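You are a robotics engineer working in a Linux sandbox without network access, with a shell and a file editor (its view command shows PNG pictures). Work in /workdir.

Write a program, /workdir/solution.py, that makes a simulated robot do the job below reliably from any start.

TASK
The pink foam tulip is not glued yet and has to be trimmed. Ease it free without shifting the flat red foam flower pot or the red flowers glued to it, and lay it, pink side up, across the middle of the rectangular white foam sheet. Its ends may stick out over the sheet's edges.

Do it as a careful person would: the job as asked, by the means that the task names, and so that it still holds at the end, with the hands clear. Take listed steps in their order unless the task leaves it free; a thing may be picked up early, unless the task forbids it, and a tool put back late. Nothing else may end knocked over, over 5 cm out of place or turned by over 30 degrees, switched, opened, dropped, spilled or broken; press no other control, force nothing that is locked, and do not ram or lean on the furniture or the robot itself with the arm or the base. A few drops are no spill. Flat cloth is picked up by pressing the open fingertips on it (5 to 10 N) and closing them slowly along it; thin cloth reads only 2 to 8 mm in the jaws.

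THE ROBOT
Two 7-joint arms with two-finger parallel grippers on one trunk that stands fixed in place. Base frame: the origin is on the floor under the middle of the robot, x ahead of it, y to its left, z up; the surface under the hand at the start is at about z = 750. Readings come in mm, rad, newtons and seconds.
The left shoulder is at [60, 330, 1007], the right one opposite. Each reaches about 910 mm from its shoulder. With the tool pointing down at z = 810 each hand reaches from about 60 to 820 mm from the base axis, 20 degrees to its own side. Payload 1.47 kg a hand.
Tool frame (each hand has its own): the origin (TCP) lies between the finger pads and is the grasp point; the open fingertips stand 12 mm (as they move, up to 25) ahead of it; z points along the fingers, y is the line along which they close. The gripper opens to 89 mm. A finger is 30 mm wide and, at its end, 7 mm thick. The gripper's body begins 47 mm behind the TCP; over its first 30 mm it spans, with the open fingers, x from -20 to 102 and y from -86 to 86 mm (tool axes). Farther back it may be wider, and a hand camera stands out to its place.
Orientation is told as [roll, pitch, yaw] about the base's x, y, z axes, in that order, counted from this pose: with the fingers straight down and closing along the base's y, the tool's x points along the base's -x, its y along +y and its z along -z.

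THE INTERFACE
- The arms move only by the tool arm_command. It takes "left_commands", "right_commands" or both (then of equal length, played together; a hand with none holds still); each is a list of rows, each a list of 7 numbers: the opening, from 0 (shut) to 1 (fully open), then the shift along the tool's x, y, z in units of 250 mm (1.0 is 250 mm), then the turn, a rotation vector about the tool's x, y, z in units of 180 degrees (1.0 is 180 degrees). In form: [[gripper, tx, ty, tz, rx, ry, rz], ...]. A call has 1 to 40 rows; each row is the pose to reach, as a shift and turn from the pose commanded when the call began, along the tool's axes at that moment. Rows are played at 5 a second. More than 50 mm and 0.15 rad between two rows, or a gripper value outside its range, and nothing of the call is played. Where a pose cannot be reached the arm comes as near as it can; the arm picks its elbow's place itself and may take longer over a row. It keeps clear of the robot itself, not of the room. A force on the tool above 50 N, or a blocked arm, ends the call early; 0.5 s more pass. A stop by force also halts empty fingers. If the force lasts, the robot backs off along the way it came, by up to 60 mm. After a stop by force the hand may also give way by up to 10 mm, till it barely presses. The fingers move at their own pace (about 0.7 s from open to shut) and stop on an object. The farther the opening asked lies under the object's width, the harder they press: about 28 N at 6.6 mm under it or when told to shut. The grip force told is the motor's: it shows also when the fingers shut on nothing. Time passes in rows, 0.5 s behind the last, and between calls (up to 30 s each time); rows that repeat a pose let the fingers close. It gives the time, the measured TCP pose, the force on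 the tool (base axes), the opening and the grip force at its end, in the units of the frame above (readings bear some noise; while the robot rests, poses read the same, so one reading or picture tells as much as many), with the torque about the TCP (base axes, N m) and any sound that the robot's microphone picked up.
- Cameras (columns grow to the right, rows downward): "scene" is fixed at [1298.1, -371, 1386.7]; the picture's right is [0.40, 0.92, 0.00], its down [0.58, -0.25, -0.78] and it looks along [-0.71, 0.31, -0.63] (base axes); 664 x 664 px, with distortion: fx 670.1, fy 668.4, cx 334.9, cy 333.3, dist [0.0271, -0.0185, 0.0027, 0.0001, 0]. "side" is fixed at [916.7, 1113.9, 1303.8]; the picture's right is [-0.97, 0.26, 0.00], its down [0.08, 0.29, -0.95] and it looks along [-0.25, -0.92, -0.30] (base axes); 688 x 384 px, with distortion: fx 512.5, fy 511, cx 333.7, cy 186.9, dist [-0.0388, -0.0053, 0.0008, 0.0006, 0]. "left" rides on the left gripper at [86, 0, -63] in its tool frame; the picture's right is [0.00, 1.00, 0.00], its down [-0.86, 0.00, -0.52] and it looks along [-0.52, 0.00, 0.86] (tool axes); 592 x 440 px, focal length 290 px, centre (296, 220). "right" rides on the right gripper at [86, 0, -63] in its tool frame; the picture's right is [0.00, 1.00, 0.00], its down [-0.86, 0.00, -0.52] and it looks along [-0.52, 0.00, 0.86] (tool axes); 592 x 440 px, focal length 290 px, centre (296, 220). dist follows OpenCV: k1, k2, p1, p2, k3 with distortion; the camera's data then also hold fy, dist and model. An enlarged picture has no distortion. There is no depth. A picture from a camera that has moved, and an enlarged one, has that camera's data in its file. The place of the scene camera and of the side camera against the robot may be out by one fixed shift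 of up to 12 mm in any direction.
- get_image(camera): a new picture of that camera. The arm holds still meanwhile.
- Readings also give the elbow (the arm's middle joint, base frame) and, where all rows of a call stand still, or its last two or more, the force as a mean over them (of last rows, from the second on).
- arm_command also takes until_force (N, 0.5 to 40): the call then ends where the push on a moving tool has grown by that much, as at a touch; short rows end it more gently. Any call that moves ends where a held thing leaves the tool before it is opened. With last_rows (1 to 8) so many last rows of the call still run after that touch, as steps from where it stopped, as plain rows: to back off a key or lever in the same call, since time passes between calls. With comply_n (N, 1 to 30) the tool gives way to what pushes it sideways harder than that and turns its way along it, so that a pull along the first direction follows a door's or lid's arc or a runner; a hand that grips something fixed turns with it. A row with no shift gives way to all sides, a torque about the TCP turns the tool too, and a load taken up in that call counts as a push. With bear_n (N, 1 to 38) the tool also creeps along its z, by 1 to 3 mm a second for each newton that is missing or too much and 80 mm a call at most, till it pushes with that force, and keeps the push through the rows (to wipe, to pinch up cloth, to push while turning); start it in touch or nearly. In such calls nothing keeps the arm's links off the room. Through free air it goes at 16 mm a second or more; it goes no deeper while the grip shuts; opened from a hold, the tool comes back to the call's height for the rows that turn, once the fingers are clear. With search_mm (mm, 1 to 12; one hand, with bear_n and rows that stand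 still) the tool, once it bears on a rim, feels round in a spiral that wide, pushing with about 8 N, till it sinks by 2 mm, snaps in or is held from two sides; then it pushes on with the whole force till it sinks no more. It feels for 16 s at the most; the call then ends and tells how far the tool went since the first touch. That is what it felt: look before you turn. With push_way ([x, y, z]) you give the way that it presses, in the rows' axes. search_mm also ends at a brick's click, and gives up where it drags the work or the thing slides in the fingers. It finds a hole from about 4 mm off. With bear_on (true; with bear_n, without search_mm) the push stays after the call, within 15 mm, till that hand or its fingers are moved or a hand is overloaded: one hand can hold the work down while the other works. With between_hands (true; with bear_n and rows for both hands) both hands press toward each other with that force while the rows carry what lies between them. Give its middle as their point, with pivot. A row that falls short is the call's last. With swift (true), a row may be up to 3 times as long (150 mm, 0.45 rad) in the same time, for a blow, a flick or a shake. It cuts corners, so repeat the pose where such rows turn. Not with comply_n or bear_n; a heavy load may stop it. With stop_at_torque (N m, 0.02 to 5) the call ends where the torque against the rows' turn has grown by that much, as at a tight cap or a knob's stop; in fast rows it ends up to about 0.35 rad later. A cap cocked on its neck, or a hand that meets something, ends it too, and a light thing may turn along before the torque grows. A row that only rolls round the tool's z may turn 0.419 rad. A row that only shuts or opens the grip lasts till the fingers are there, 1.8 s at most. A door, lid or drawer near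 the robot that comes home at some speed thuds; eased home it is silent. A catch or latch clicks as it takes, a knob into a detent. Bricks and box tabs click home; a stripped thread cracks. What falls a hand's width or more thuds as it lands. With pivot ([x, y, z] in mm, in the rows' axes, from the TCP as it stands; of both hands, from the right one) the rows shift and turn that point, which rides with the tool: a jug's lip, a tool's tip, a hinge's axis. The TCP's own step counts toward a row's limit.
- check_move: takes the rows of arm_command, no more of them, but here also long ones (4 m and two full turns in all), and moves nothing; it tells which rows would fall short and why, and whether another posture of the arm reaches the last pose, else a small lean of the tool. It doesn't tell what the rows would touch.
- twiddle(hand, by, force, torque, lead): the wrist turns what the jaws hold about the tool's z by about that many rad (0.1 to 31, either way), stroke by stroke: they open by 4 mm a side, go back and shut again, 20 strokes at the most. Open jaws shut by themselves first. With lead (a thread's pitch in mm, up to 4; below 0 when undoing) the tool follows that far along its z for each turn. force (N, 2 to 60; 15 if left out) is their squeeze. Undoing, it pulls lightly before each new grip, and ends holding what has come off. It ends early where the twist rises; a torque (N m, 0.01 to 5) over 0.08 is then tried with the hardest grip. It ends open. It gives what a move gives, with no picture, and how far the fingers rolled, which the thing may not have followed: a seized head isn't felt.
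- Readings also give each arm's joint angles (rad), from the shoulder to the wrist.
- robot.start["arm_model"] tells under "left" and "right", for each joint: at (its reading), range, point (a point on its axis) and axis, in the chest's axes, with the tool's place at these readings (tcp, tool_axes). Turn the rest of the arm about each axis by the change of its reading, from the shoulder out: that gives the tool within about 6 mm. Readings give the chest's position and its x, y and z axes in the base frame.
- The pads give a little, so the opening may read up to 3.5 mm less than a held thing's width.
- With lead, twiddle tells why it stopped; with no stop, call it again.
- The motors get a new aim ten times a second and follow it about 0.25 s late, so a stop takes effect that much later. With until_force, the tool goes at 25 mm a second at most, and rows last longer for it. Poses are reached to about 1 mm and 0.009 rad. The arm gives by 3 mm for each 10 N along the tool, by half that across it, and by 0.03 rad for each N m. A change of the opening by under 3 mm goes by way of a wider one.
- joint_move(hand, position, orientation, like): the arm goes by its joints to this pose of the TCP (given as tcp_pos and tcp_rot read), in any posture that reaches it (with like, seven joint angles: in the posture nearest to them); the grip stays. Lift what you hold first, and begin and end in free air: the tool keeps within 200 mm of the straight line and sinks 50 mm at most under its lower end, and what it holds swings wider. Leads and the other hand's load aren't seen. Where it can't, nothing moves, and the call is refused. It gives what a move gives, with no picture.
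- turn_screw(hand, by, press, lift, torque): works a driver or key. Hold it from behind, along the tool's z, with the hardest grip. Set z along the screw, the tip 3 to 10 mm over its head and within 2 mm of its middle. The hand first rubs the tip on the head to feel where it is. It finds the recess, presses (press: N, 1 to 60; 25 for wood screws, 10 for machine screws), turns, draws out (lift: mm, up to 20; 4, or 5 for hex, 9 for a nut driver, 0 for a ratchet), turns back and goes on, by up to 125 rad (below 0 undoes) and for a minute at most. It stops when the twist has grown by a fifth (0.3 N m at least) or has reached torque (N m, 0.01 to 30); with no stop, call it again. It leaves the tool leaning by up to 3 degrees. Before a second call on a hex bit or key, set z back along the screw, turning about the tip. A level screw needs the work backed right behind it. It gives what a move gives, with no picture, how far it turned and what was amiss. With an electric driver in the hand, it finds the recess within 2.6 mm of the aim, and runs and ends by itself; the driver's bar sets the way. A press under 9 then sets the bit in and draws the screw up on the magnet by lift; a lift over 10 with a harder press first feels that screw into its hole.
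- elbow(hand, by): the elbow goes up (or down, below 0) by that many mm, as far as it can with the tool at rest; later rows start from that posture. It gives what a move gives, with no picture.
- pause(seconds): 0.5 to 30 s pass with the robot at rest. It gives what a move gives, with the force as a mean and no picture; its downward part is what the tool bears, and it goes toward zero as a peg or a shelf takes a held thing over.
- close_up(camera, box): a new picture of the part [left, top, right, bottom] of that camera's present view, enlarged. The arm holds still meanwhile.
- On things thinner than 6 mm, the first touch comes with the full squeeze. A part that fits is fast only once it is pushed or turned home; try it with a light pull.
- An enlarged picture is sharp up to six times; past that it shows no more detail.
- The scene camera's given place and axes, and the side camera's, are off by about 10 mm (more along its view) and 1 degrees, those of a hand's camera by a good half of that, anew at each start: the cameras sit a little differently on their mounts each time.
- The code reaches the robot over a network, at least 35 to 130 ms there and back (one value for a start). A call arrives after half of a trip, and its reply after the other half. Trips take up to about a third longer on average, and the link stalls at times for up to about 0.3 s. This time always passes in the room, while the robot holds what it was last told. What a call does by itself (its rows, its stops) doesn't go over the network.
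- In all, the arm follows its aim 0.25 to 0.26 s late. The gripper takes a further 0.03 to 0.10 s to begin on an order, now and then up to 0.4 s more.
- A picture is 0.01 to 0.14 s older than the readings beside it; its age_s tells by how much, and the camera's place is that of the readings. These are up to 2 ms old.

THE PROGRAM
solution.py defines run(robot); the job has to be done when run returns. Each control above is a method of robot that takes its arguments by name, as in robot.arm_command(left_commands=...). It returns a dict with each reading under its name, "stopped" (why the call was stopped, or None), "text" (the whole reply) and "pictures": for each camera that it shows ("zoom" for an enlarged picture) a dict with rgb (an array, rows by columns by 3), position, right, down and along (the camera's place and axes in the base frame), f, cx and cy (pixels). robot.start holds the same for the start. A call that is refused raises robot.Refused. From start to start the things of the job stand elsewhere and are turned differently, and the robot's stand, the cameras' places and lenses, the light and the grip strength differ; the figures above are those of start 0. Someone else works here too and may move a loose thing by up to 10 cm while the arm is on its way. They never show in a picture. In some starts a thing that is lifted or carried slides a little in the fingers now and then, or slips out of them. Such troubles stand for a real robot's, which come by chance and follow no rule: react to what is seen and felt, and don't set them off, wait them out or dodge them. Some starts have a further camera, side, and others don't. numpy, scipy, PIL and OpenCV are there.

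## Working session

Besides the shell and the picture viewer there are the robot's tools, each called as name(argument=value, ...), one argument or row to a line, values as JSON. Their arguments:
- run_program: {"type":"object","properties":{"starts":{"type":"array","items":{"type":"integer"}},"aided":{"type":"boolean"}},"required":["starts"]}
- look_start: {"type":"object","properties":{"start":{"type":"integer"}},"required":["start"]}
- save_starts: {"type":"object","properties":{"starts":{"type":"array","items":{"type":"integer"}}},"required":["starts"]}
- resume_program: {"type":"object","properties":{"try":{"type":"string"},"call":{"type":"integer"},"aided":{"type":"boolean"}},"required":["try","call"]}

Start 0 reads:
time_s: 0.0
left_tcp_pos: [432.7, 164.4, 1024.3]
left_tcp_rot: [0.0, 0.0, 0.0]
left_wrist_force: [-0.2, 1.2, -0.2]
left_moment: [-0.04, 0.01, -0.02]
left_grip_width: 88.9
left_grasp_force: 0.1
left_joint angles: [0.689, -0.244, -0.244, 2.124, -0.061, 1.255, -2.669]
left_elbow: [49.8, 353.5, 1302.5]
right_tcp_pos: [397.3, -237.4, 1062.7]
right_tcp_rot: [0.0, 0.0, 0.0]
right_wrist_force: [0.2, 0.7, 0.6]
right_moment: [0.0, 0.02, -0.05]
right_grip_width: 88.8
right_grasp_force: 0.0
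right_joint angles: [1.321, -0.681, -0.756, 2.164, -0.449, 1.515, -2.426]
right_elbow: [58.1, -489.9, 1262.8]
chest position: [-0.1, 0.1, 1007.0]
chest axes: [[1.0, 0.0004, 0.0], [-0.0004, 1.0, 0.0], [0.0, 0.0, 1.0]]
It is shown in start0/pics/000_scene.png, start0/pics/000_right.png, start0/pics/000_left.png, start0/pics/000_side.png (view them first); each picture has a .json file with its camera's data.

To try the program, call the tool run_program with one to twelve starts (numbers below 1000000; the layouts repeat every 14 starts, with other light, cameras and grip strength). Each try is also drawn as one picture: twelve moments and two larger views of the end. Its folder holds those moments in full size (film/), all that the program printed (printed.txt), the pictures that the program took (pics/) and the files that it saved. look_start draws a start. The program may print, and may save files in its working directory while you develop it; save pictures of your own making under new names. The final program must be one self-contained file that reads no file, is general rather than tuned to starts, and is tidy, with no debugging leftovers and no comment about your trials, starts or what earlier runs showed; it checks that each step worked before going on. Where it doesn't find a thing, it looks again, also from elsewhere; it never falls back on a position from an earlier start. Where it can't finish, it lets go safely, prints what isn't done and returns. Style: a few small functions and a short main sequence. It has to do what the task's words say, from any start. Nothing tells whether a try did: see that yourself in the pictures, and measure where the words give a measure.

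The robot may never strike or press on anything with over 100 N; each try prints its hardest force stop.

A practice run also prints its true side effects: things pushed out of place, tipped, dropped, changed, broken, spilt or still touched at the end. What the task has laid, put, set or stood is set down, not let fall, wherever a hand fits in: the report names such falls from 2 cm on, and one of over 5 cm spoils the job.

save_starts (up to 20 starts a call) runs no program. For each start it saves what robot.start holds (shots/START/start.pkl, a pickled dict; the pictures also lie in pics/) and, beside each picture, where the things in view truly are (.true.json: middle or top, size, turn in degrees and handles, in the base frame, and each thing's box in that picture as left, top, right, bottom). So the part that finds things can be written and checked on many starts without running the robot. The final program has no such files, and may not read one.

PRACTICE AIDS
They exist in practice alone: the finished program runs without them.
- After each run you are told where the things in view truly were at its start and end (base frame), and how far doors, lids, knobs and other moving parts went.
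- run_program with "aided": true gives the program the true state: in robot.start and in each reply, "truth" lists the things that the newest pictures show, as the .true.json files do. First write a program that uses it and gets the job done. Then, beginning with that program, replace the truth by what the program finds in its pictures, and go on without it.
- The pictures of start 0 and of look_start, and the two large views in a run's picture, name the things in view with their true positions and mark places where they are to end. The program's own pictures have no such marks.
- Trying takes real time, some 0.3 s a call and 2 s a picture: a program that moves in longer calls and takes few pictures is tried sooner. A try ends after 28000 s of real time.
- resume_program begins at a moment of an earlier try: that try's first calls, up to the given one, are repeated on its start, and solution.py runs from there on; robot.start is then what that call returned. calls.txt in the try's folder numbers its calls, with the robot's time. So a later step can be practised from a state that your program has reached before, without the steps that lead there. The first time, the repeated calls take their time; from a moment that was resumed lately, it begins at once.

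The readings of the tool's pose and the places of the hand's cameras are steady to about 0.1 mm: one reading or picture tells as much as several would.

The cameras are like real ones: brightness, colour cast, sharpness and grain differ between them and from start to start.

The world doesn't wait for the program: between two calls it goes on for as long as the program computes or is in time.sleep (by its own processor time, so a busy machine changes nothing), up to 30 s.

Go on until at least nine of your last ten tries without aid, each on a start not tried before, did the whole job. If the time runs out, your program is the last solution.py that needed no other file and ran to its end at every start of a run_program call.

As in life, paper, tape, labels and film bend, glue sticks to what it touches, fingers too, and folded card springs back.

```bash
cd /workdir; ls -laR . | head -50; cat start0/pics/*.json
```

```text
.:
total 16
drwxr-xr-x  4 agent agent 4096 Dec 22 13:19 .
drwxr-xr-x 22 root  root  4096 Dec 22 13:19 ..
drwxr-xr-x  2 agent agent 4096 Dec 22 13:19 pics
drwxr-xr-x  3 agent agent 4096 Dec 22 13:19 start0

./pics:
total 8
drwxr-xr-x 2 agent agent 4096 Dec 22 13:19 .
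drwxr-xr-x 4 agent agent 4096 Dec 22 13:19 ..

./start0:
total 12
drwxr-xr-x 3 agent agent 4096 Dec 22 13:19 .
drwxr-xr-x 4 agent agent 4096 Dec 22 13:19 ..
drwxr-xr-x 2 agent agent 4096 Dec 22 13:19 pics

./start0/pics:
total 1608
drwxr-xr-x 2 agent agent   4096 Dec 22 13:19 .
drwxr-xr-x 3 agent agent   4096 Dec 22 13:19 ..
-rw-r--r-- 1 agent agent    193 Jan  1  1970 000_left.json
-rw-r--r-- 1 agent agent 331973 Jan  1  1970 000_left.png
-rw-r--r-- 1 agent agent    191 Jan  1  1970 000_right.json
-rw-r--r-- 1 agent agent 362880 Jan  1  1970 000_right.png
-rw-r--r-- 1 agent agent    271 Jan  1  1970 000_scene.json
-rw-r--r-- 1 agent agent 563387 Jan  1  1970 000_scene.png
-rw-r--r-- 1 agent agent    275 Jan  1  1970 000_side.json
-rw-r--r-- 1 agent agent 355361 Jan  1  1970 000_side.png
{"position": [347.2, 164.6, 1087.7], "right": [0.0002, 1.0, 0.0005], "down": [0.8557, -0.0004, 0.5175], "along": [0.5175, 0.0004, -0.8557], "f": 290.4, "cx": 296.0, "cy": 220.0, "age_s": 0.112}{"position": [311.0, -237.1, 1125.3], "right": [0.0004, 1.0, 0.0002], "down": [0.8554, -0.0004, 0.5179], "along": [0.5179, 0.0, -0.8554], "f": 290.4, "cx": 296.0, "cy": 220.0, "age_s": 0.087}{"position": [1298.1, -371.0, 1386.7], "right": [0.3953, 0.9185, 0.0], "down": [0.5787, -0.249, -0.7766], "along": [-0.7134, 0.307, -0.63], "f": 670.1, "cx": 334.9, "cy": 333.3, "fy": 668.4, "dist": [0.0271, -0.0185, 0.0027, 0.0001, 0], "model": "radial", "age_s": 0.107}{"position": [916.7, 1113.9, 1303.8], "right": [-0.9652, 0.2615, 0.0], "down": [0.0783, 0.2888, -0.9542], "along": [-0.2496, -0.921, -0.2992], "f": 512.5, "cx": 333.7, "cy": 186.9, "fy": 511.0, "dist": [-0.0388, -0.0053, 0.0008, 0.0006, 0], "model": "radial", "age_s": 0.091}
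```

View /workdir/start0/pics/000_scene.png

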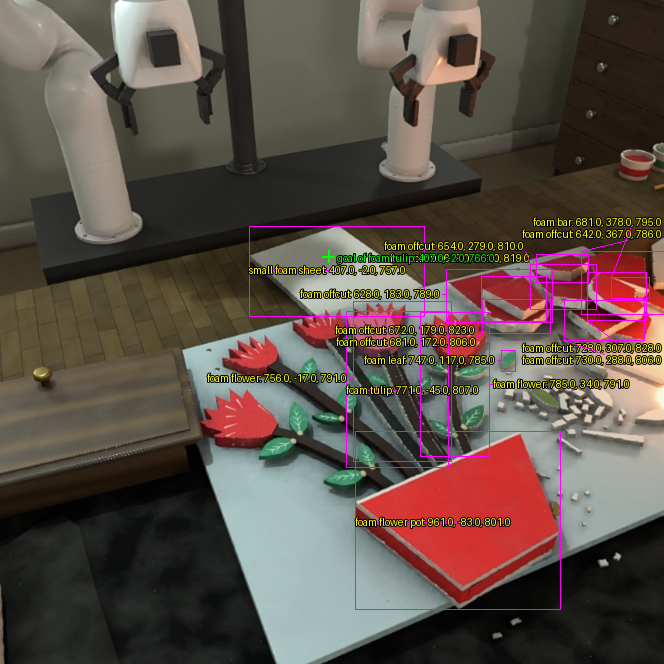

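View /workdir/start0/pics/000_right.png

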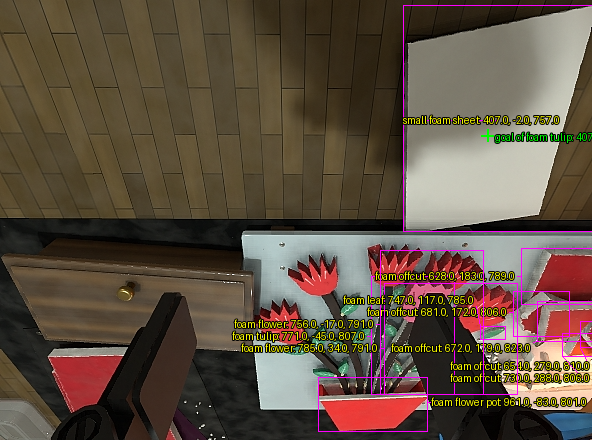

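View /workdir/start0/pics/000_left.png

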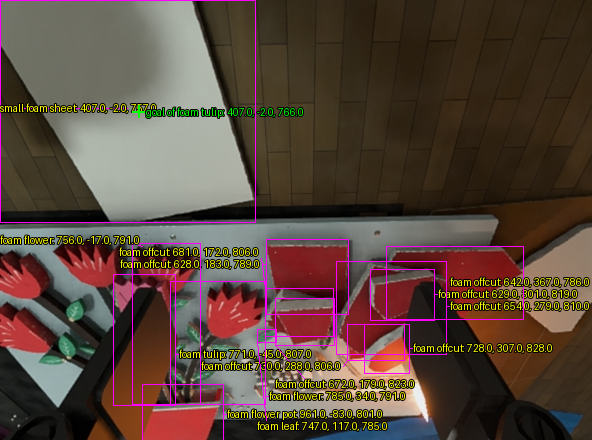

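View /workdir/start0/pics/000_side.png

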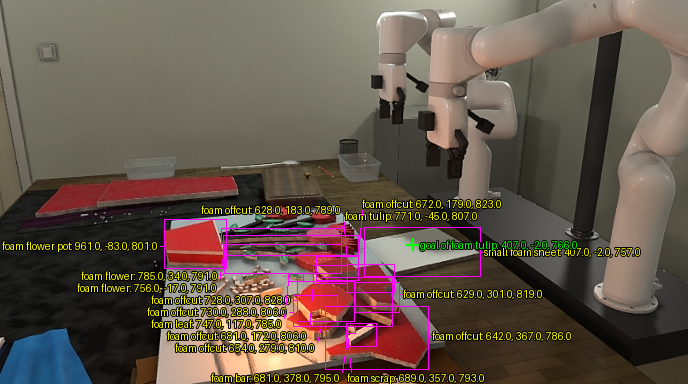

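save_starts(
  starts=[0,1,2,3,4,5,6,7,8,9,10,11,12,13,14,15,16,17,18,19],
)

```text
shots/0: start.pkl, pics/000_scene.true.json, pics/000_right.true.json, pics/000_left.true.json, pics/000_side.true.json
shots/1: start.pkl, pics/000_scene.true.json, pics/000_right.true.json, pics/000_left.true.json, pics/000_side.true.json
shots/2: start.pkl, pics/000_scene.true.json, pics/000_right.true.json, pics/000_left.true.json, pics/000_side.true.json
shots/3: start.pkl, pics/000_scene.true.json, pics/000_right.true.json, pics/000_left.true.json, pics/000_side.true.json
shots/4: start.pkl, pics/000_scene.true.json, pics/000_right.true.json, pics/000_left.true.json, pics/000_side.true.json
shots/5: start.pkl, pics/000_scene.true.json, pics/000_right.true.json, pics/000_left.true.json, pics/000_side.true.json
shots/6: start.pkl, pics/000_scene.true.json, pics/000_right.true.json, pics/000_left.true.json, pics/000_side.true.json
shots/7: start.pkl, pics/000_scene.true.json, pics/000_right.true.json, pics/000_left.true.json, pics/000_side.true.json
shots/8: start.pkl, pics/000_scene.true.json, pics/000_right.true.json, pics/000_left.true.json, pics/000_side.true.json
shots/9: start.pkl, pics/000_scene.true.json, pics/000_right.true.json, pics/000_left.true.json, pics/000_side.true.json
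shots/10: start.pkl, pics/000_scene.true.json, pics/000_right.true.json, pics/000_left.true.json, pics/000_side.true.json
shots/11: start.pkl, pics/000_scene.true.json, pics/000_right.true.json, pics/000_left.true.json, pics/000_side.true.json
shots/12: start.pkl, pics/000_scene.true.json, pics/000_right.true.json, pics/000_left.true.json, pics/000_side.true.json
shots/13: start.pkl, pics/000_scene.true.json, pics/000_right.true.json, pics/000_left.true.json, pics/000_side.true.json
shots/14: start.pkl, pics/000_scene.true.json, pics/000_right.true.json, pics/000_left.true.json, pics/000_side.true.json
shots/15: start.pkl, pics/000_scene.true.json, pics/000_right.true.json, pics/000_left.true.json, pics/000_side.true.json
shots/16: start.pkl, pics/000_scene.true.json, pics/000_right.true.json, pics/000_left.true.json, pics/000_side.true.json
shots/17: start.pkl, pics/000_scene.true.json, pics/000_right.true.json, pics/000_left.true.json, pics/000_side.true.json
shots/18: start.pkl, pics/000_scene.true.json, pics/000_right.true.json, pics/000_left.true.json, pics/000_side.true.json
shots/19: start.pkl, pics/000_scene.true.json, pics/000_right.true.json, pics/000_left.true.json, pics/000_side.true.json
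```

```bash
cd /workdir; ls shots/0 shots/0/pics; cat shots/0/pics/000_scene.true.json; echo; python3 -c "
import pickle
d=pickle.load(open('shots/0/start.pkl','rb'))
for k,v in d.items():
    if k=='pictures':
        for c,p in v.items(): print(c,{a:(b if a!='rgb' else b.shape) for a,b in p.items()})
    else: print(k,v)
"; nproc; free -g; python3 -c "import cv2,scipy,numpy;print(cv2.__version__,scipy.__version__,numpy.__version__)"; pip list 2>/dev/null
```

```text
shots/0:
pics
start.pkl

shots/0/pics:
000_left.json
000_left.png
000_left.true.json
000_right.json
000_right.png
000_right.true.json
000_scene.json
000_scene.png
000_scene.true.json
000_side.json
000_side.png
000_side.true.json
{"time_s": 0.0, "things": [{"name": "foam tulip", "centre": [771.0, -45.0, 807.0], "size": [78.0, 347.0, 14.0], "yaw": 90.0, "tilt": 0, "foot_top_z": [800.0, 814.0], "box": [346, 311, 448, 467]}, {"name": "small foam sheet", "centre": [407.0, -2.0, 757.0], "size": [192.0, 252.0, 12.0], "yaw": -79.0, "tilt": 0, "foot_top_z": [750.0, 764.0], "box": [249, 226, 424, 316]}, {"name": "foam flower pot", "centre": [961.0, -83.0, 801.0], "size": [217.0, 143.0, 39.0], "yaw": 90.0, "tilt": 0, "foot_top_z": [782.0, 821.0], "box": [355, 431, 560, 609]}, {"name": "foam offcut", "centre": [628.0, 183.0, 789.0], "size": [142.0, 103.0, 15.0], "yaw": 3.0, "tilt": 0, "foot_top_z": [782.0, 797.0], "box": [446, 269, 552, 322]}, {"name": "foam offcut", "centre": [672.0, 179.0, 823.0], "size": [76.0, 73.0, 16.0], "yaw": 94.0, "tilt": 0, "foot_top_z": [815.0, 831.0], "box": [481, 276, 546, 321]}, {"name": "foam offcut", "centre": [629.0, 301.0, 819.0], "size": [79.0, 58.0, 16.0], "yaw": 96.0, "tilt": 13, "foot_top_z": [802.0, 836.0], "box": [536, 254, 588, 282]}, {"name": "foam offcut", "centre": [681.0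, 172.0, 806.0], "size": [99.0, 73.0, 18.0], "yaw": 67.0, "tilt": 0, "foot_top_z": [797.0, 815.0], "box": [482, 299, 550, 333]}, {"name": "foam offcut", "centre": [654.0, 279.0, 810.0], "size": [160.0, 97.0, 14.0], "yaw": 144.0, "tilt": 13, "foot_top_z": [782.0, 838.0], "box": [530, 264, 596, 309]}, {"name": "foam offcut", "centre": [642.0, 367.0, 786.0], "size": [182.0, 170.0, 8.0], "yaw": 65.0, "tilt": 0, "foot_top_z": [782.0, 790.0], "box": [581, 251, 673, 314]}, {"name": "foam offcut", "centre": [728.0, 307.0, 828.0], "size": [94.0, 83.0, 12.0], "yaw": 121.0, "tilt": 16, "foot_top_z": [805.0, 851.0], "box": [587, 272, 646, 320]}, {"name": "foam offcut", "centre": [730.0, 288.0, 806.0], "size": [101.0, 74.0, 14.0], "yaw": 101.0, "tilt": 0, "foot_top_z": [799.0, 813.0], "box": [564, 300, 644, 340]}, {"name": "foam flower", "centre": [785.0, 34.0, 791.0], "size": [173.0, 310.0, 18.0], "yaw": 90.0, "tilt": 0, "foot_top_z": [782.0, 800.0], "box": [420, 312, 489, 456]}, {"name": "foam scrap", "centre": [689.0, 357.0, 793.0], "size": [25.0, 12.0, 6.0], "yaw": 102.0, "tilt": 0, "foot_top_z": [790.0, 796.0]}, {"name": "foam flower", "centre": [756.0, -17.0, 791.0], "size": [112.0, 388.0, 18.0], "yaw": 90.0, "tilt": 0, "foot_top_z": [782.0, 800.0], "box": [353, 301, 451, 461]}, {"name": "foam leaf", "centre": [747.0, 117.0, 785.0], "size": [44.0, 17.0, 6.0], "yaw": 126.0, "tilt": 0, "foot_top_z": [782.0, 788.0], "box": [501, 350, 515, 371]}, {"name": "foam bar", "centre": [681.0, 378.0, 795.0], "size": [67.0, 15.0, 10.0], "yaw": 29.0, "tilt": 0, "foot_top_z": [790.0, 800.0], "box": [611, 277, 649, 298]}]}
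stopped None
text time_s: 0.0
left_tcp_pos: [432.7, 164.4, 1024.3]
left_tcp_rot: [0.0, 0.0, 0.0]
left_wrist_force: [-0.2, 1.2, -0.2]
left_moment: [-0.04, 0.01, -0.02]
left_grip_width: 88.9
left_grasp_force: 0.1
left_joint angles: [0.689, -0.244, -0.244, 2.124, -0.061, 1.255, -2.669]
left_elbow: [49.8, 353.5, 1302.5]
right_tcp_pos: [397.3, -237.4, 1062.7]
right_tcp_rot: [0.0, 0.0, 0.0]
right_wrist_force: [0.2, 0.7, 0.6]
right_moment: [0.0, 0.02, -0.05]
right_grip_width: 88.8
right_grasp_force: 0.0
right_joint angles: [1.321, -0.681, -0.756, 2.164, -0.449, 1.515, -2.426]
right_elbow: [58.1, -489.9, 1262.8]
chest position: [-0.1, 0.1, 1007.0]
chest axes: [[1.0, 0.0004, 0.0], [-0.0004, 1.0, 0.0], [0.0, 0.0, 1.0]]
time_s 0.0
left_tcp_pos [432.7, 164.4, 1024.3]
left_tcp_rot [0.0, 0.0, 0.0]
left_wrist_force [-0.2, 1.2, -0.2]
left_moment [-0.04, 0.01, -0.02]
left_grip_width 88.9
left_grasp_force 0.1
left_joint angles [0.689, -0.244, -0.244, 2.124, -0.061, 1.255, -2.669]
left_elbow [49.8, 353.5, 1302.5]
right_tcp_pos [397.3, -237.4, 1062.7]
right_tcp_rot [0.0, 0.0, 0.0]
right_wrist_force [0.2, 0.7, 0.6]
right_moment [0.0, 0.02, -0.05]
right_grip_width 88.8
right_grasp_force 0.0
right_joint angles [1.321, -0.681, -0.756, 2.164, -0.449, 1.515, -2.426]
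right_elbow [58.1, -489.9, 1262.8]
chest position [-0.1, 0.1, 1007.0]
chest axes [[1.0, 0.0004, 0.0], [-0.0004, 1.0, 0.0], [0.0, 0.0, 1.0]]
scene {'position': array([1298.1, -371. , 1386.7]), 'right': array([0.3953, 0.9185, 0.    ]), 'down': array([ 0.5787, -0.249 , -0.7766]), 'along': array([-0.7134,  0.307 , -0.63  ]), 'f': 670.1, 'cx': 334.9, 'cy': 333.3, 'fy': 668.4, 'dist': array([ 0.0271, -0.0185,  0.0027,  0.0001,  0.    ]), 'model': 'radial', 'age_s': 0.107, 'rgb': (664, 664, 3)}
right {'position': array([ 311. , -237.1, 1125.3]), 'right': array([4.e-04, 1.e+00, 2.e-04]), 'down': array([ 8.554e-01, -4.000e-04,  5.179e-01]), 'along': array([ 0.5179,  0.    , -0.8554]), 'f': 290.4, 'cx': 296.0, 'cy': 220.0, 'age_s': 0.087, 'rgb': (440, 592, 3)}
left {'position': array([ 347.2,  164.6, 1087.7]), 'right': array([2.e-04, 1.e+00, 5.e-04]), 'down': array([ 8.557e-01, -4.000e-04,  5.175e-01]), 'along': array([ 5.175e-01,  4.000e-04, -8.557e-01]), 'f': 290.4, 'cx': 296.0, 'cy': 220.0, 'age_s': 0.112, 'rgb': (440, 592, 3)}
side {'position': array([ 916.7, 1113.9, 1303.8]), 'right': array([-0.9652,  0.2615,  0.    ]), 'down': array([ 0.0783,  0.2888, -0.9542]), 'along': array([-0.2496, -0.921 , -0.2992]), 'f': 512.5, 'cx': 333.7, 'cy': 186.9, 'fy': 511.0, 'dist': array([-0.0388, -0.0053,  0.0008,  0.0006,  0.    ]), 'model': 'radial', 'age_s': 0.091, 'rgb': (384, 688, 3)}
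arm_model {'left': {'at': [0.68993, -0.244, -0.24365, 2.12354, -0.06144, 1.25559, -2.66896], 'range': [[-3.05433, 3.05433], [-2.02458, 2.05949], [-3.05433, 3.05433], [-0.05236, 3.15905], [-3.05433, 3.05433], [-1.65806, 3.10669], [-3.05433, 3.05433]], 'point': [[60.0, 330.0, 0.0], [60.0, 330.0, 0.0], [5.4, 375.1, 284.3], [51.6, 353.4, 296.6], [365.1, 198.6, 264.0], [365.1, 198.6, 264.0], [432.8, 164.0, 167.0]], 'axis': [[0.0, 0.0, -1.0], [0.6365, 0.7713, 0.0], [0.1864, -0.1538, -0.9704], [0.4371, 0.8975, -0.0583], [-0.8467, 0.4324, 0.31], [0.4549, 0.8906, 0.0], [0.0, 0.0, 1.0]], 'slides': [False, False, False, False, False, False, False], 'tcp': [432.8, 164.0, 17.2], 'tool_axes': [[-1.0, -0.0004, 0.0], [-0.0004, 1.0, 0.0], [0.0, 0.0, -1.0]]}, 'right': {'at': [1.32104, -0.6812, -0.75573, 2.16491, -0.44785, 1.51547, -2.42636], 'range': [[-3.05433, 3.05433], [-2.02458, 2.05949], [-3.05433, 3.05433], [-0.05236, 3.15905], [-3.05433, 3.05433], [-1.65806, 3.10669], [-3.05433, 3.05433]], 'point': [[60.0, -330.0, 0.0], [60.0, -330.0, 0.0], [14.4, -508.8, 227.6], [56.6, -488.9, 251.7], [339.6, -287.4, 302.6], [339.6, -287.4, 302.6], [397.0, -237.5, 205.6]], 'axis': [[0.0, 0.0, 1.0], [-0.969, 0.2472, 0.0], [-0.1557, -0.6102, 0.7768], [-0.5735, 0.6961, 0.4319], [0.7536, 0.655, -0.0551], [-0.656, 0.7547, -0.0006], [0.0006, -0.0003, -1.0]], 'slides': [False, False, False, False, False, False, False], 'tcp': [397.1, -237.6, 55.8], 'tool_axes': [[-1.0, -0.0002, -0.0006], [-0.0002, 1.0, -0.0003], [0.0006, -0.0003, -1.0]]}}
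2
               total        used        free      shared  buff/cache   available
Mem:               3           0           3           0           0           3
Swap:              0           0           0
4.12.0 1.16.1 2.3.5
```

```bash
cd /workdir; cat > t.py <<'E'
import json,pickle,numpy as np
for s in range(20):
    d=pickle.load(open(f'shots/{s}/start.pkl','rb'))
    T={}
    for c in ['scene','left','right','side']:
        j=json.load(open(f'shots/{s}/pics/000_{c}.true.json'))
        L=j if isinstance(j,list) else j.get('things')
        for t in L:
            T.setdefault(t['name'],t)
    print(s,list(d['pictures']),d['left_tcp_pos'],d['right_tcp_pos'],d['pictures']['scene']['position'],d['chest position'])
    for n in T:
        if any(w in n for w in ['tulip','sheet','pot']): print('    ',{k:v for k,v in T[n].items() if k!='box'})
E
python3 t.py
```

```text
0 ['scene', 'right', 'left', 'side'] [432.7, 164.4, 1024.3] [397.3, -237.4, 1062.7] [1298.1 -371.  1386.7] [-0.1, 0.1, 1007.0]
     {'name': 'foam tulip', 'centre': [771.0, -45.0, 807.0], 'size': [78.0, 347.0, 14.0], 'yaw': 90.0, 'tilt': 0, 'foot_top_z': [800.0, 814.0]}
     {'name': 'small foam sheet', 'centre': [407.0, -2.0, 757.0], 'size': [192.0, 252.0, 12.0], 'yaw': -79.0, 'tilt': 0, 'foot_top_z': [750.0, 764.0]}
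     {'name': 'foam flower pot', 'centre': [961.0, -83.0, 801.0], 'size': [217.0, 143.0, 39.0], 'yaw': 90.0, 'tilt': 0, 'foot_top_z': [782.0, 821.0]}
1 ['scene', 'right', 'left', 'side'] [442.6, 134.7, 1015.4] [351.7, -172.0, 1094.1] [1153.1 -359.8 1600.4] [-0.1, 0.0, 1007.0]
     {'name': 'foam tulip', 'centre': [771.0, -95.0, 807.0], 'size': [78.0, 347.0, 14.0], 'yaw': 90.0, 'tilt': 0, 'foot_top_z': [800.0, 814.0]}
     {'name': 'small foam sheet', 'centre': [348.0, 36.0, 756.0], 'size': [192.0, 252.0, 12.0], 'yaw': 136.0, 'tilt': 0, 'foot_top_z': [750.0, 762.0]}
     {'name': 'foam flower pot', 'centre': [961.0, -134.0, 801.0], 'size': [217.0, 143.0, 39.0], 'yaw': 90.0, 'tilt': 0, 'foot_top_z': [782.0, 821.0]}
2 ['scene', 'right', 'left', 'side'] [410.4, 213.7, 1091.2] [425.7, -181.9, 1001.5] [ 892.2  727.7 1589.6] [0.0, 0.0, 1007.0]
     {'name': 'foam tulip', 'centre': [771.0, -145.0, 807.0], 'size': [78.0, 347.0, 14.0], 'yaw': 90.0, 'tilt': 0, 'foot_top_z': [800.0, 814.0]}
     {'name': 'small foam sheet', 'centre': [329.0, 223.0, 756.0], 'size': [192.0, 252.0, 12.0], 'yaw': 171.0, 'tilt': 0, 'foot_top_z': [750.0, 762.0]}
     {'name': 'foam flower pot', 'centre': [961.0, -183.0, 801.0], 'size': [217.0, 143.0, 39.0], 'yaw': 90.0, 'tilt': 0, 'foot_top_z': [782.0, 821.0]}
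3 ['scene', 'right', 'left', 'side'] [374.0, 115.8, 1081.2] [355.0, -165.3, 1098.5] [1150.2 -125.9 1664.8] [-0.0, -0.1, 1007.1]
     {'name': 'foam tulip', 'centre': [771.0, -95.0, 807.0], 'size': [78.0, 347.0, 14.0], 'yaw': 90.0, 'tilt': 0, 'foot_top_z': [800.0, 814.0]}
     {'name': 'small foam sheet', 'centre': [345.0, -14.0, 756.0], 'size': [192.0, 252.0, 12.0], 'yaw': -20.0, 'tilt': 0, 'foot_top_z': [750.0, 762.0]}
     {'name': 'foam flower pot', 'centre': [961.0, -134.0, 801.0], 'size': [217.0, 143.0, 39.0], 'yaw': 90.0, 'tilt': 0, 'foot_top_z': [782.0, 821.0]}
4 ['scene', 'right', 'left', 'side'] [437.5, 150.9, 1016.0] [369.8, -128.4, 1074.2] [1147.  -217.  1685.8] [-0.2, 0.0, 1007.0]
     {'name': 'foam tulip', 'centre': [771.0, -145.0, 807.0], 'size': [78.0, 347.0, 14.0], 'yaw': 90.0, 'tilt': 0, 'foot_top_z': [800.0, 814.0]}
     {'name': 'small foam sheet', 'centre': [390.0, 128.0, 756.0], 'size': [192.0, 252.0, 12.0], 'yaw': 174.0, 'tilt': 0, 'foot_top_z': [750.0, 762.0]}
     {'name': 'foam flower pot', 'centre': [961.0, -183.0, 801.0], 'size': [217.0, 143.0, 39.0], 'yaw': 90.0, 'tilt': 0, 'foot_top_z': [782.0, 821.0]}
5 ['scene', 'right', 'left', 'side'] [389.9, 249.0, 1061.8] [465.3, -649.9, 1045.8] [1223.9 -525.9 1633.2] [-0.1, 0.1, 1007.1]
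     {'name': 'foam tulip', 'centre': [771.0, -95.0, 807.0], 'size': [78.0, 347.0, 14.0], 'yaw': 90.0, 'tilt': 0, 'foot_top_z': [800.0, 814.0]}
     {'name': 'small foam sheet', 'centre': [364.0, 189.0, 756.0], 'size': [192.0, 252.0, 12.0], 'yaw': 1.0, 'tilt': 0, 'foot_top_z': [750.0, 762.0]}
     {'name': 'foam flower pot', 'centre': [961.0, -133.0, 801.0], 'size': [217.0, 143.0, 39.0], 'yaw': 90.0, 'tilt': 0, 'foot_top_z': [782.0, 821.0]}
6 ['scene', 'right', 'left', 'side'] [367.2, 136.2, 1099.1] [393.3, -243.8, 1043.0] [ 799.9 -734.7 1495.2] [0.1, -0.2, 1007.0]
     {'name': 'foam tulip', 'centre': [771.0, -45.0, 807.0], 'size': [78.0, 347.0, 14.0], 'yaw': 90.0, 'tilt': 0, 'foot_top_z': [800.0, 814.0]}
     {'name': 'small foam sheet', 'centre': [375.0, -47.0, 757.0], 'size': [192.0, 252.0, 12.0], 'yaw': -57.0, 'tilt': 0, 'foot_top_z': [750.0, 764.0]}
     {'name': 'foam flower pot', 'centre': [961.0, -83.0, 801.0], 'size': [217.0, 143.0, 39.0], 'yaw': 90.0, 'tilt': 0, 'foot_top_z': [782.0, 821.0]}
7 ['scene', 'right', 'left', 'side'] [449.5, 110.7, 1016.9] [403.0, -227.4, 1083.8] [1019.7  545.6 1467.8] [0.2, 0.1, 1007.0]
     {'name': 'foam tulip', 'centre': [771.0, -145.0, 807.0], 'size': [78.0, 347.0, 14.0], 'yaw': 90.0, 'tilt': 0, 'foot_top_z': [800.0, 814.0]}
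     {'name': 'small foam sheet', 'centre': [398.0, -21.0, 757.0], 'size': [192.0, 252.0, 12.0], 'yaw': -42.0, 'tilt': 0, 'foot_top_z': [750.0, 764.0]}
     {'name': 'foam flower pot', 'centre': [961.0, -183.0, 801.0], 'size': [217.0, 143.0, 39.0], 'yaw': 90.0, 'tilt': 0, 'foot_top_z': [782.0, 821.0]}
8 ['scene', 'right', 'left', 'side'] [449.9, 108.8, 997.8] [372.0, -275.6, 1085.6] [ 989.9  615.5 1365.9] [-0.1, -0.0, 1007.0]
     {'name': 'foam tulip', 'centre': [771.0, -95.0, 807.0], 'size': [78.0, 347.0, 14.0], 'yaw': 90.0, 'tilt': 0, 'foot_top_z': [800.0, 814.0]}
     {'name': 'small foam sheet', 'centre': [361.0, -66.0, 756.0], 'size': [192.0, 252.0, 12.0], 'yaw': -5.0, 'tilt': 0, 'foot_top_z': [750.0, 762.0]}
     {'name': 'foam flower pot', 'centre': [961.0, -133.0, 801.0], 'size': [217.0, 143.0, 39.0], 'yaw': 90.0, 'tilt': 0, 'foot_top_z': [782.0, 821.0]}
9 ['scene', 'right', 'left', 'side'] [405.8, 222.6, 1096.9] [427.8, -176.7, 1046.7] [1087.3  223.3 1698.7] [-0.2, -0.1, 1007.0]
     {'name': 'foam tulip', 'centre': [771.0, -95.0, 807.0], 'size': [78.0, 347.0, 14.0], 'yaw': 90.0, 'tilt': 0, 'foot_top_z': [800.0, 814.0]}
     {'name': 'small foam sheet', 'centre': [354.0, 104.0, 756.0], 'size': [192.0, 252.0, 12.0], 'yaw': 90.0, 'tilt': 0, 'foot_top_z': [750.0, 762.0]}
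     {'name': 'foam flower pot', 'centre': [961.0, -133.0, 801.0], 'size': [217.0, 143.0, 39.0], 'yaw': 90.0, 'tilt': 0, 'foot_top_z': [782.0, 821.0]}
10 ['scene', 'right', 'left', 'side'] [421.9, 190.1, 1082.5] [372.1, -121.9, 1091.4] [1094.9  641.8 1387.2] [-0.1, -0.1, 1006.9]
     {'name': 'foam tulip', 'centre': [771.0, -95.0, 807.0], 'size': [78.0, 347.0, 14.0], 'yaw': 90.0, 'tilt': 0, 'foot_top_z': [800.0, 814.0]}
     {'name': 'small foam sheet', 'centre': [366.0, 118.0, 756.0], 'size': [192.0, 252.0, 12.0], 'yaw': -95.0, 'tilt': 0, 'foot_top_z': [750.0, 762.0]}
     {'name': 'foam flower pot', 'centre': [961.0, -133.0, 801.0], 'size': [217.0, 143.0, 39.0], 'yaw': 90.0, 'tilt': 0, 'foot_top_z': [782.0, 821.0]}
11 ['scene', 'right', 'left', 'side'] [495.9, 347.8, 1058.7] [455.4, -82.8, 1021.3] [1382.5   61.1 1467.8] [0.2, 0.1, 1007.1]
     {'name': 'foam tulip', 'centre': [771.0, -45.0, 807.0], 'size': [78.0, 347.0, 14.0], 'yaw': 90.0, 'tilt': 0, 'foot_top_z': [800.0, 814.0]}
     {'name': 'small foam sheet', 'centre': [340.0, 212.0, 756.0], 'size': [192.0, 252.0, 12.0], 'yaw': -15.0, 'tilt': 0, 'foot_top_z': [750.0, 762.0]}
     {'name': 'foam flower pot', 'centre': [961.0, -83.0, 801.0], 'size': [217.0, 143.0, 39.0], 'yaw': 90.0, 'tilt': 0, 'foot_top_z': [782.0, 821.0]}
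12 ['scene', 'right', 'left', 'side'] [435.9, 155.5, 1014.2] [572.8, -267.2, 994.0] [1336.  -456.3 1928.3] [-0.0, -0.0, 1007.1]
     {'name': 'foam tulip', 'centre': [821.0, -95.0, 807.0], 'size': [78.0, 347.0, 14.0], 'yaw': 90.0, 'tilt': 0, 'foot_top_z': [800.0, 814.0]}
     {'name': 'small foam sheet', 'centre': [372.0, 4.0, 756.0], 'size': [192.0, 252.0, 12.0], 'yaw': -167.0, 'tilt': 0, 'foot_top_z': [750.0, 762.0]}
     {'name': 'foam flower pot', 'centre': [1011.0, -133.0, 801.0], 'size': [217.0, 143.0, 39.0], 'yaw': 90.0, 'tilt': 0, 'foot_top_z': [782.0, 821.0]}
13 ['scene', 'right', 'left', 'side'] [385.7, 255.7, 1053.1] [481.0, -628.7, 1024.1] [ 872.5 -865.9 1626.4] [-0.1, 0.0, 1007.1]
     {'name': 'foam tulip', 'centre': [771.0, -95.0, 807.0], 'size': [78.0, 347.0, 14.0], 'yaw': 90.0, 'tilt': 0, 'foot_top_z': [800.0, 814.0]}
     {'name': 'small foam sheet', 'centre': [347.0, 242.0, 756.0], 'size': [192.0, 252.0, 12.0], 'yaw': 84.0, 'tilt': 0, 'foot_top_z': [750.0, 762.0]}
     {'name': 'foam flower pot', 'centre': [961.0, -133.0, 801.0], 'size': [217.0, 143.0, 39.0], 'yaw': 90.0, 'tilt': 0, 'foot_top_z': [782.0, 821.0]}
14 ['scene', 'right', 'left', 'side'] [369.9, 128.6, 1093.2] [409.9, -214.6, 1090.7] [1308.5   78.6 1466.3] [-0.1, -0.2, 1007.0]
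     {'name': 'foam tulip', 'centre': [771.0, -45.0, 807.0], 'size': [78.0, 347.0, 14.0], 'yaw': 90.0, 'tilt': 0, 'foot_top_z': [800.0, 814.0]}
     {'name': 'small foam sheet', 'centre': [407.0, -2.0, 757.0], 'size': [192.0, 252.0, 12.0], 'yaw': -79.0, 'tilt': 0, 'foot_top_z': [750.0, 764.0]}
     {'name': 'foam flower pot', 'centre': [961.0, -83.0, 801.0], 'size': [217.0, 143.0, 39.0], 'yaw': 90.0, 'tilt': 0, 'foot_top_z': [782.0, 821.0]}
15 ['scene', 'right', 'left', 'side'] [444.6, 128.6, 992.4] [454.2, -240.6, 1048.8] [1167.1 -284.3 1621.2] [0.1, 0.1, 1006.9]
     {'name': 'foam tulip', 'centre': [771.0, -95.0, 807.0], 'size': [78.0, 347.0, 14.0], 'yaw': 90.0, 'tilt': 0, 'foot_top_z': [800.0, 814.0]}
     {'name': 'small foam sheet', 'centre': [348.0, 36.0, 756.0], 'size': [192.0, 252.0, 12.0], 'yaw': 136.0, 'tilt': 0, 'foot_top_z': [750.0, 762.0]}
     {'name': 'foam flower pot', 'centre': [961.0, -133.0, 801.0], 'size': [217.0, 143.0, 39.0], 'yaw': 90.0, 'tilt': 0, 'foot_top_z': [782.0, 821.0]}
16 ['scene', 'right', 'left', 'side'] [451.9, 254.2, 1052.1] [427.2, -178.3, 1072.0] [1238.6 -226.1 1632.9] [-0.0, -0.0, 1007.1]
     {'name': 'foam tulip', 'centre': [771.0, -145.0, 807.0], 'size': [78.0, 347.0, 14.0], 'yaw': 90.0, 'tilt': 0, 'foot_top_z': [800.0, 814.0]}
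     {'name': 'small foam sheet', 'centre': [329.0, 223.0, 756.0], 'size': [192.0, 252.0, 12.0], 'yaw': 171.0, 'tilt': 0, 'foot_top_z': [750.0, 762.0]}
     {'name': 'foam flower pot', 'centre': [961.0, -183.0, 801.0], 'size': [217.0, 143.0, 39.0], 'yaw': 90.0, 'tilt': 0, 'foot_top_z': [782.0, 821.0]}
     {'name': 'foam sheet offcut', 'centre': [624.0, 432.0, 766.0], 'size': [164.0, 112.0, 12.0], 'yaw': 102.0, 'tilt': 8, 'foot_top_z': [749.0, 783.0]}
17 ['scene', 'right', 'left', 'side'] [433.6, 161.7, 1070.9] [545.1, -347.1, 1017.3] [1180.3  240.5 1540.2] [-0.2, 0.0, 1007.0]
     {'name': 'foam tulip', 'centre': [771.0, -95.0, 807.0], 'size': [78.0, 347.0, 14.0], 'yaw': 90.0, 'tilt': 0, 'foot_top_z': [800.0, 814.0]}
     {'name': 'small foam sheet', 'centre': [345.0, -14.0, 756.0], 'size': [192.0, 252.0, 12.0], 'yaw': -20.0, 'tilt': 0, 'foot_top_z': [750.0, 762.0]}
     {'name': 'foam flower pot', 'centre': [961.0, -133.0, 801.0], 'size': [217.0, 143.0, 39.0], 'yaw': 90.0, 'tilt': 0, 'foot_top_z': [782.0, 821.0]}
18 ['scene', 'right', 'left', 'side'] [442.9, 134.6, 1003.8] [420.5, -193.9, 1032.1] [ 947.4  501.6 1658. ] [-0.0, -0.0, 1007.0]
     {'name': 'foam tulip', 'centre': [771.0, -145.0, 807.0], 'size': [78.0, 347.0, 14.0], 'yaw': 90.0, 'tilt': 0, 'foot_top_z': [800.0, 814.0]}
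     {'name': 'small foam sheet', 'centre': [390.0, 128.0, 756.0], 'size': [192.0, 252.0, 12.0], 'yaw': 174.0, 'tilt': 0, 'foot_top_z': [750.0, 762.0]}
     {'name': 'foam flower pot', 'centre': [961.0, -183.0, 801.0], 'size': [217.0, 143.0, 39.0], 'yaw': 90.0, 'tilt': 0, 'foot_top_z': [782.0, 821.0]}
19 ['scene', 'right', 'left', 'side'] [363.2, 146.1, 1088.4] [368.9, -131.6, 1075.7] [1164.1  587.  1475. ] [0.1, 0.1, 1006.9]
     {'name': 'foam tulip', 'centre': [771.0, -95.0, 807.0], 'size': [78.0, 347.0, 14.0], 'yaw': 90.0, 'tilt': 0, 'foot_top_z': [800.0, 814.0]}
     {'name': 'small foam sheet', 'centre': [364.0, 189.0, 756.0], 'size': [192.0, 252.0, 12.0], 'yaw': 1.0, 'tilt': 0, 'foot_top_z': [750.0, 762.0]}
     {'name': 'foam flower pot', 'centre': [961.0, -134.0, 801.0], 'size': [217.0, 143.0, 39.0], 'yaw': 90.0, 'tilt': 0, 'foot_top_z': [782.0, 821.0]}
```

```bash
cd /workdir; mkdir -p dev; cat > dev/mont.py <<'E'
import sys,cv2,numpy as np
def mont(files,out,cols,size):
    ims=[]
    for f in files:
        im=cv2.imread(f) if isinstance(f,str) else f
        s=size/im.shape[1]
        im=cv2.resize(im,None,fx=s,fy=s,interpolation=cv2.INTER_AREA if s<1 else cv2.INTER_CUBIC)
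        if isinstance(f,str): cv2.putText(im,f[-34:],(3,14),0,0.45,(0,255,255),1)
        ims.append(im)
    H=max(i.shape[0] for i in ims)
    rows=(len(ims)+cols-1)//cols
    M=np.zeros((rows*H,cols*size,3),np.uint8)
    for k,i in enumerate(ims):
        M[k//cols*H:k//cols*H+i.shape[0],k%cols*size:k%cols*size+min(size,i.shape[1])]=i[:,:size]
    cv2.imwrite(out,M)
if __name__=='__main__':
    mont(sys.argv[4:],sys.argv[1],int(sys.argv[2]),int(sys.argv[3]))
E
python3 dev/mont.py dev/m1.png 3 600 shots/{0,1,2,3,4,5}/pics/000_scene.png;python3 dev/mont.py dev/m2.png 4 480 shots/{6,7,8,9,10,11,12,13}/pics/000_scene.png
```

```text
(no output)
```

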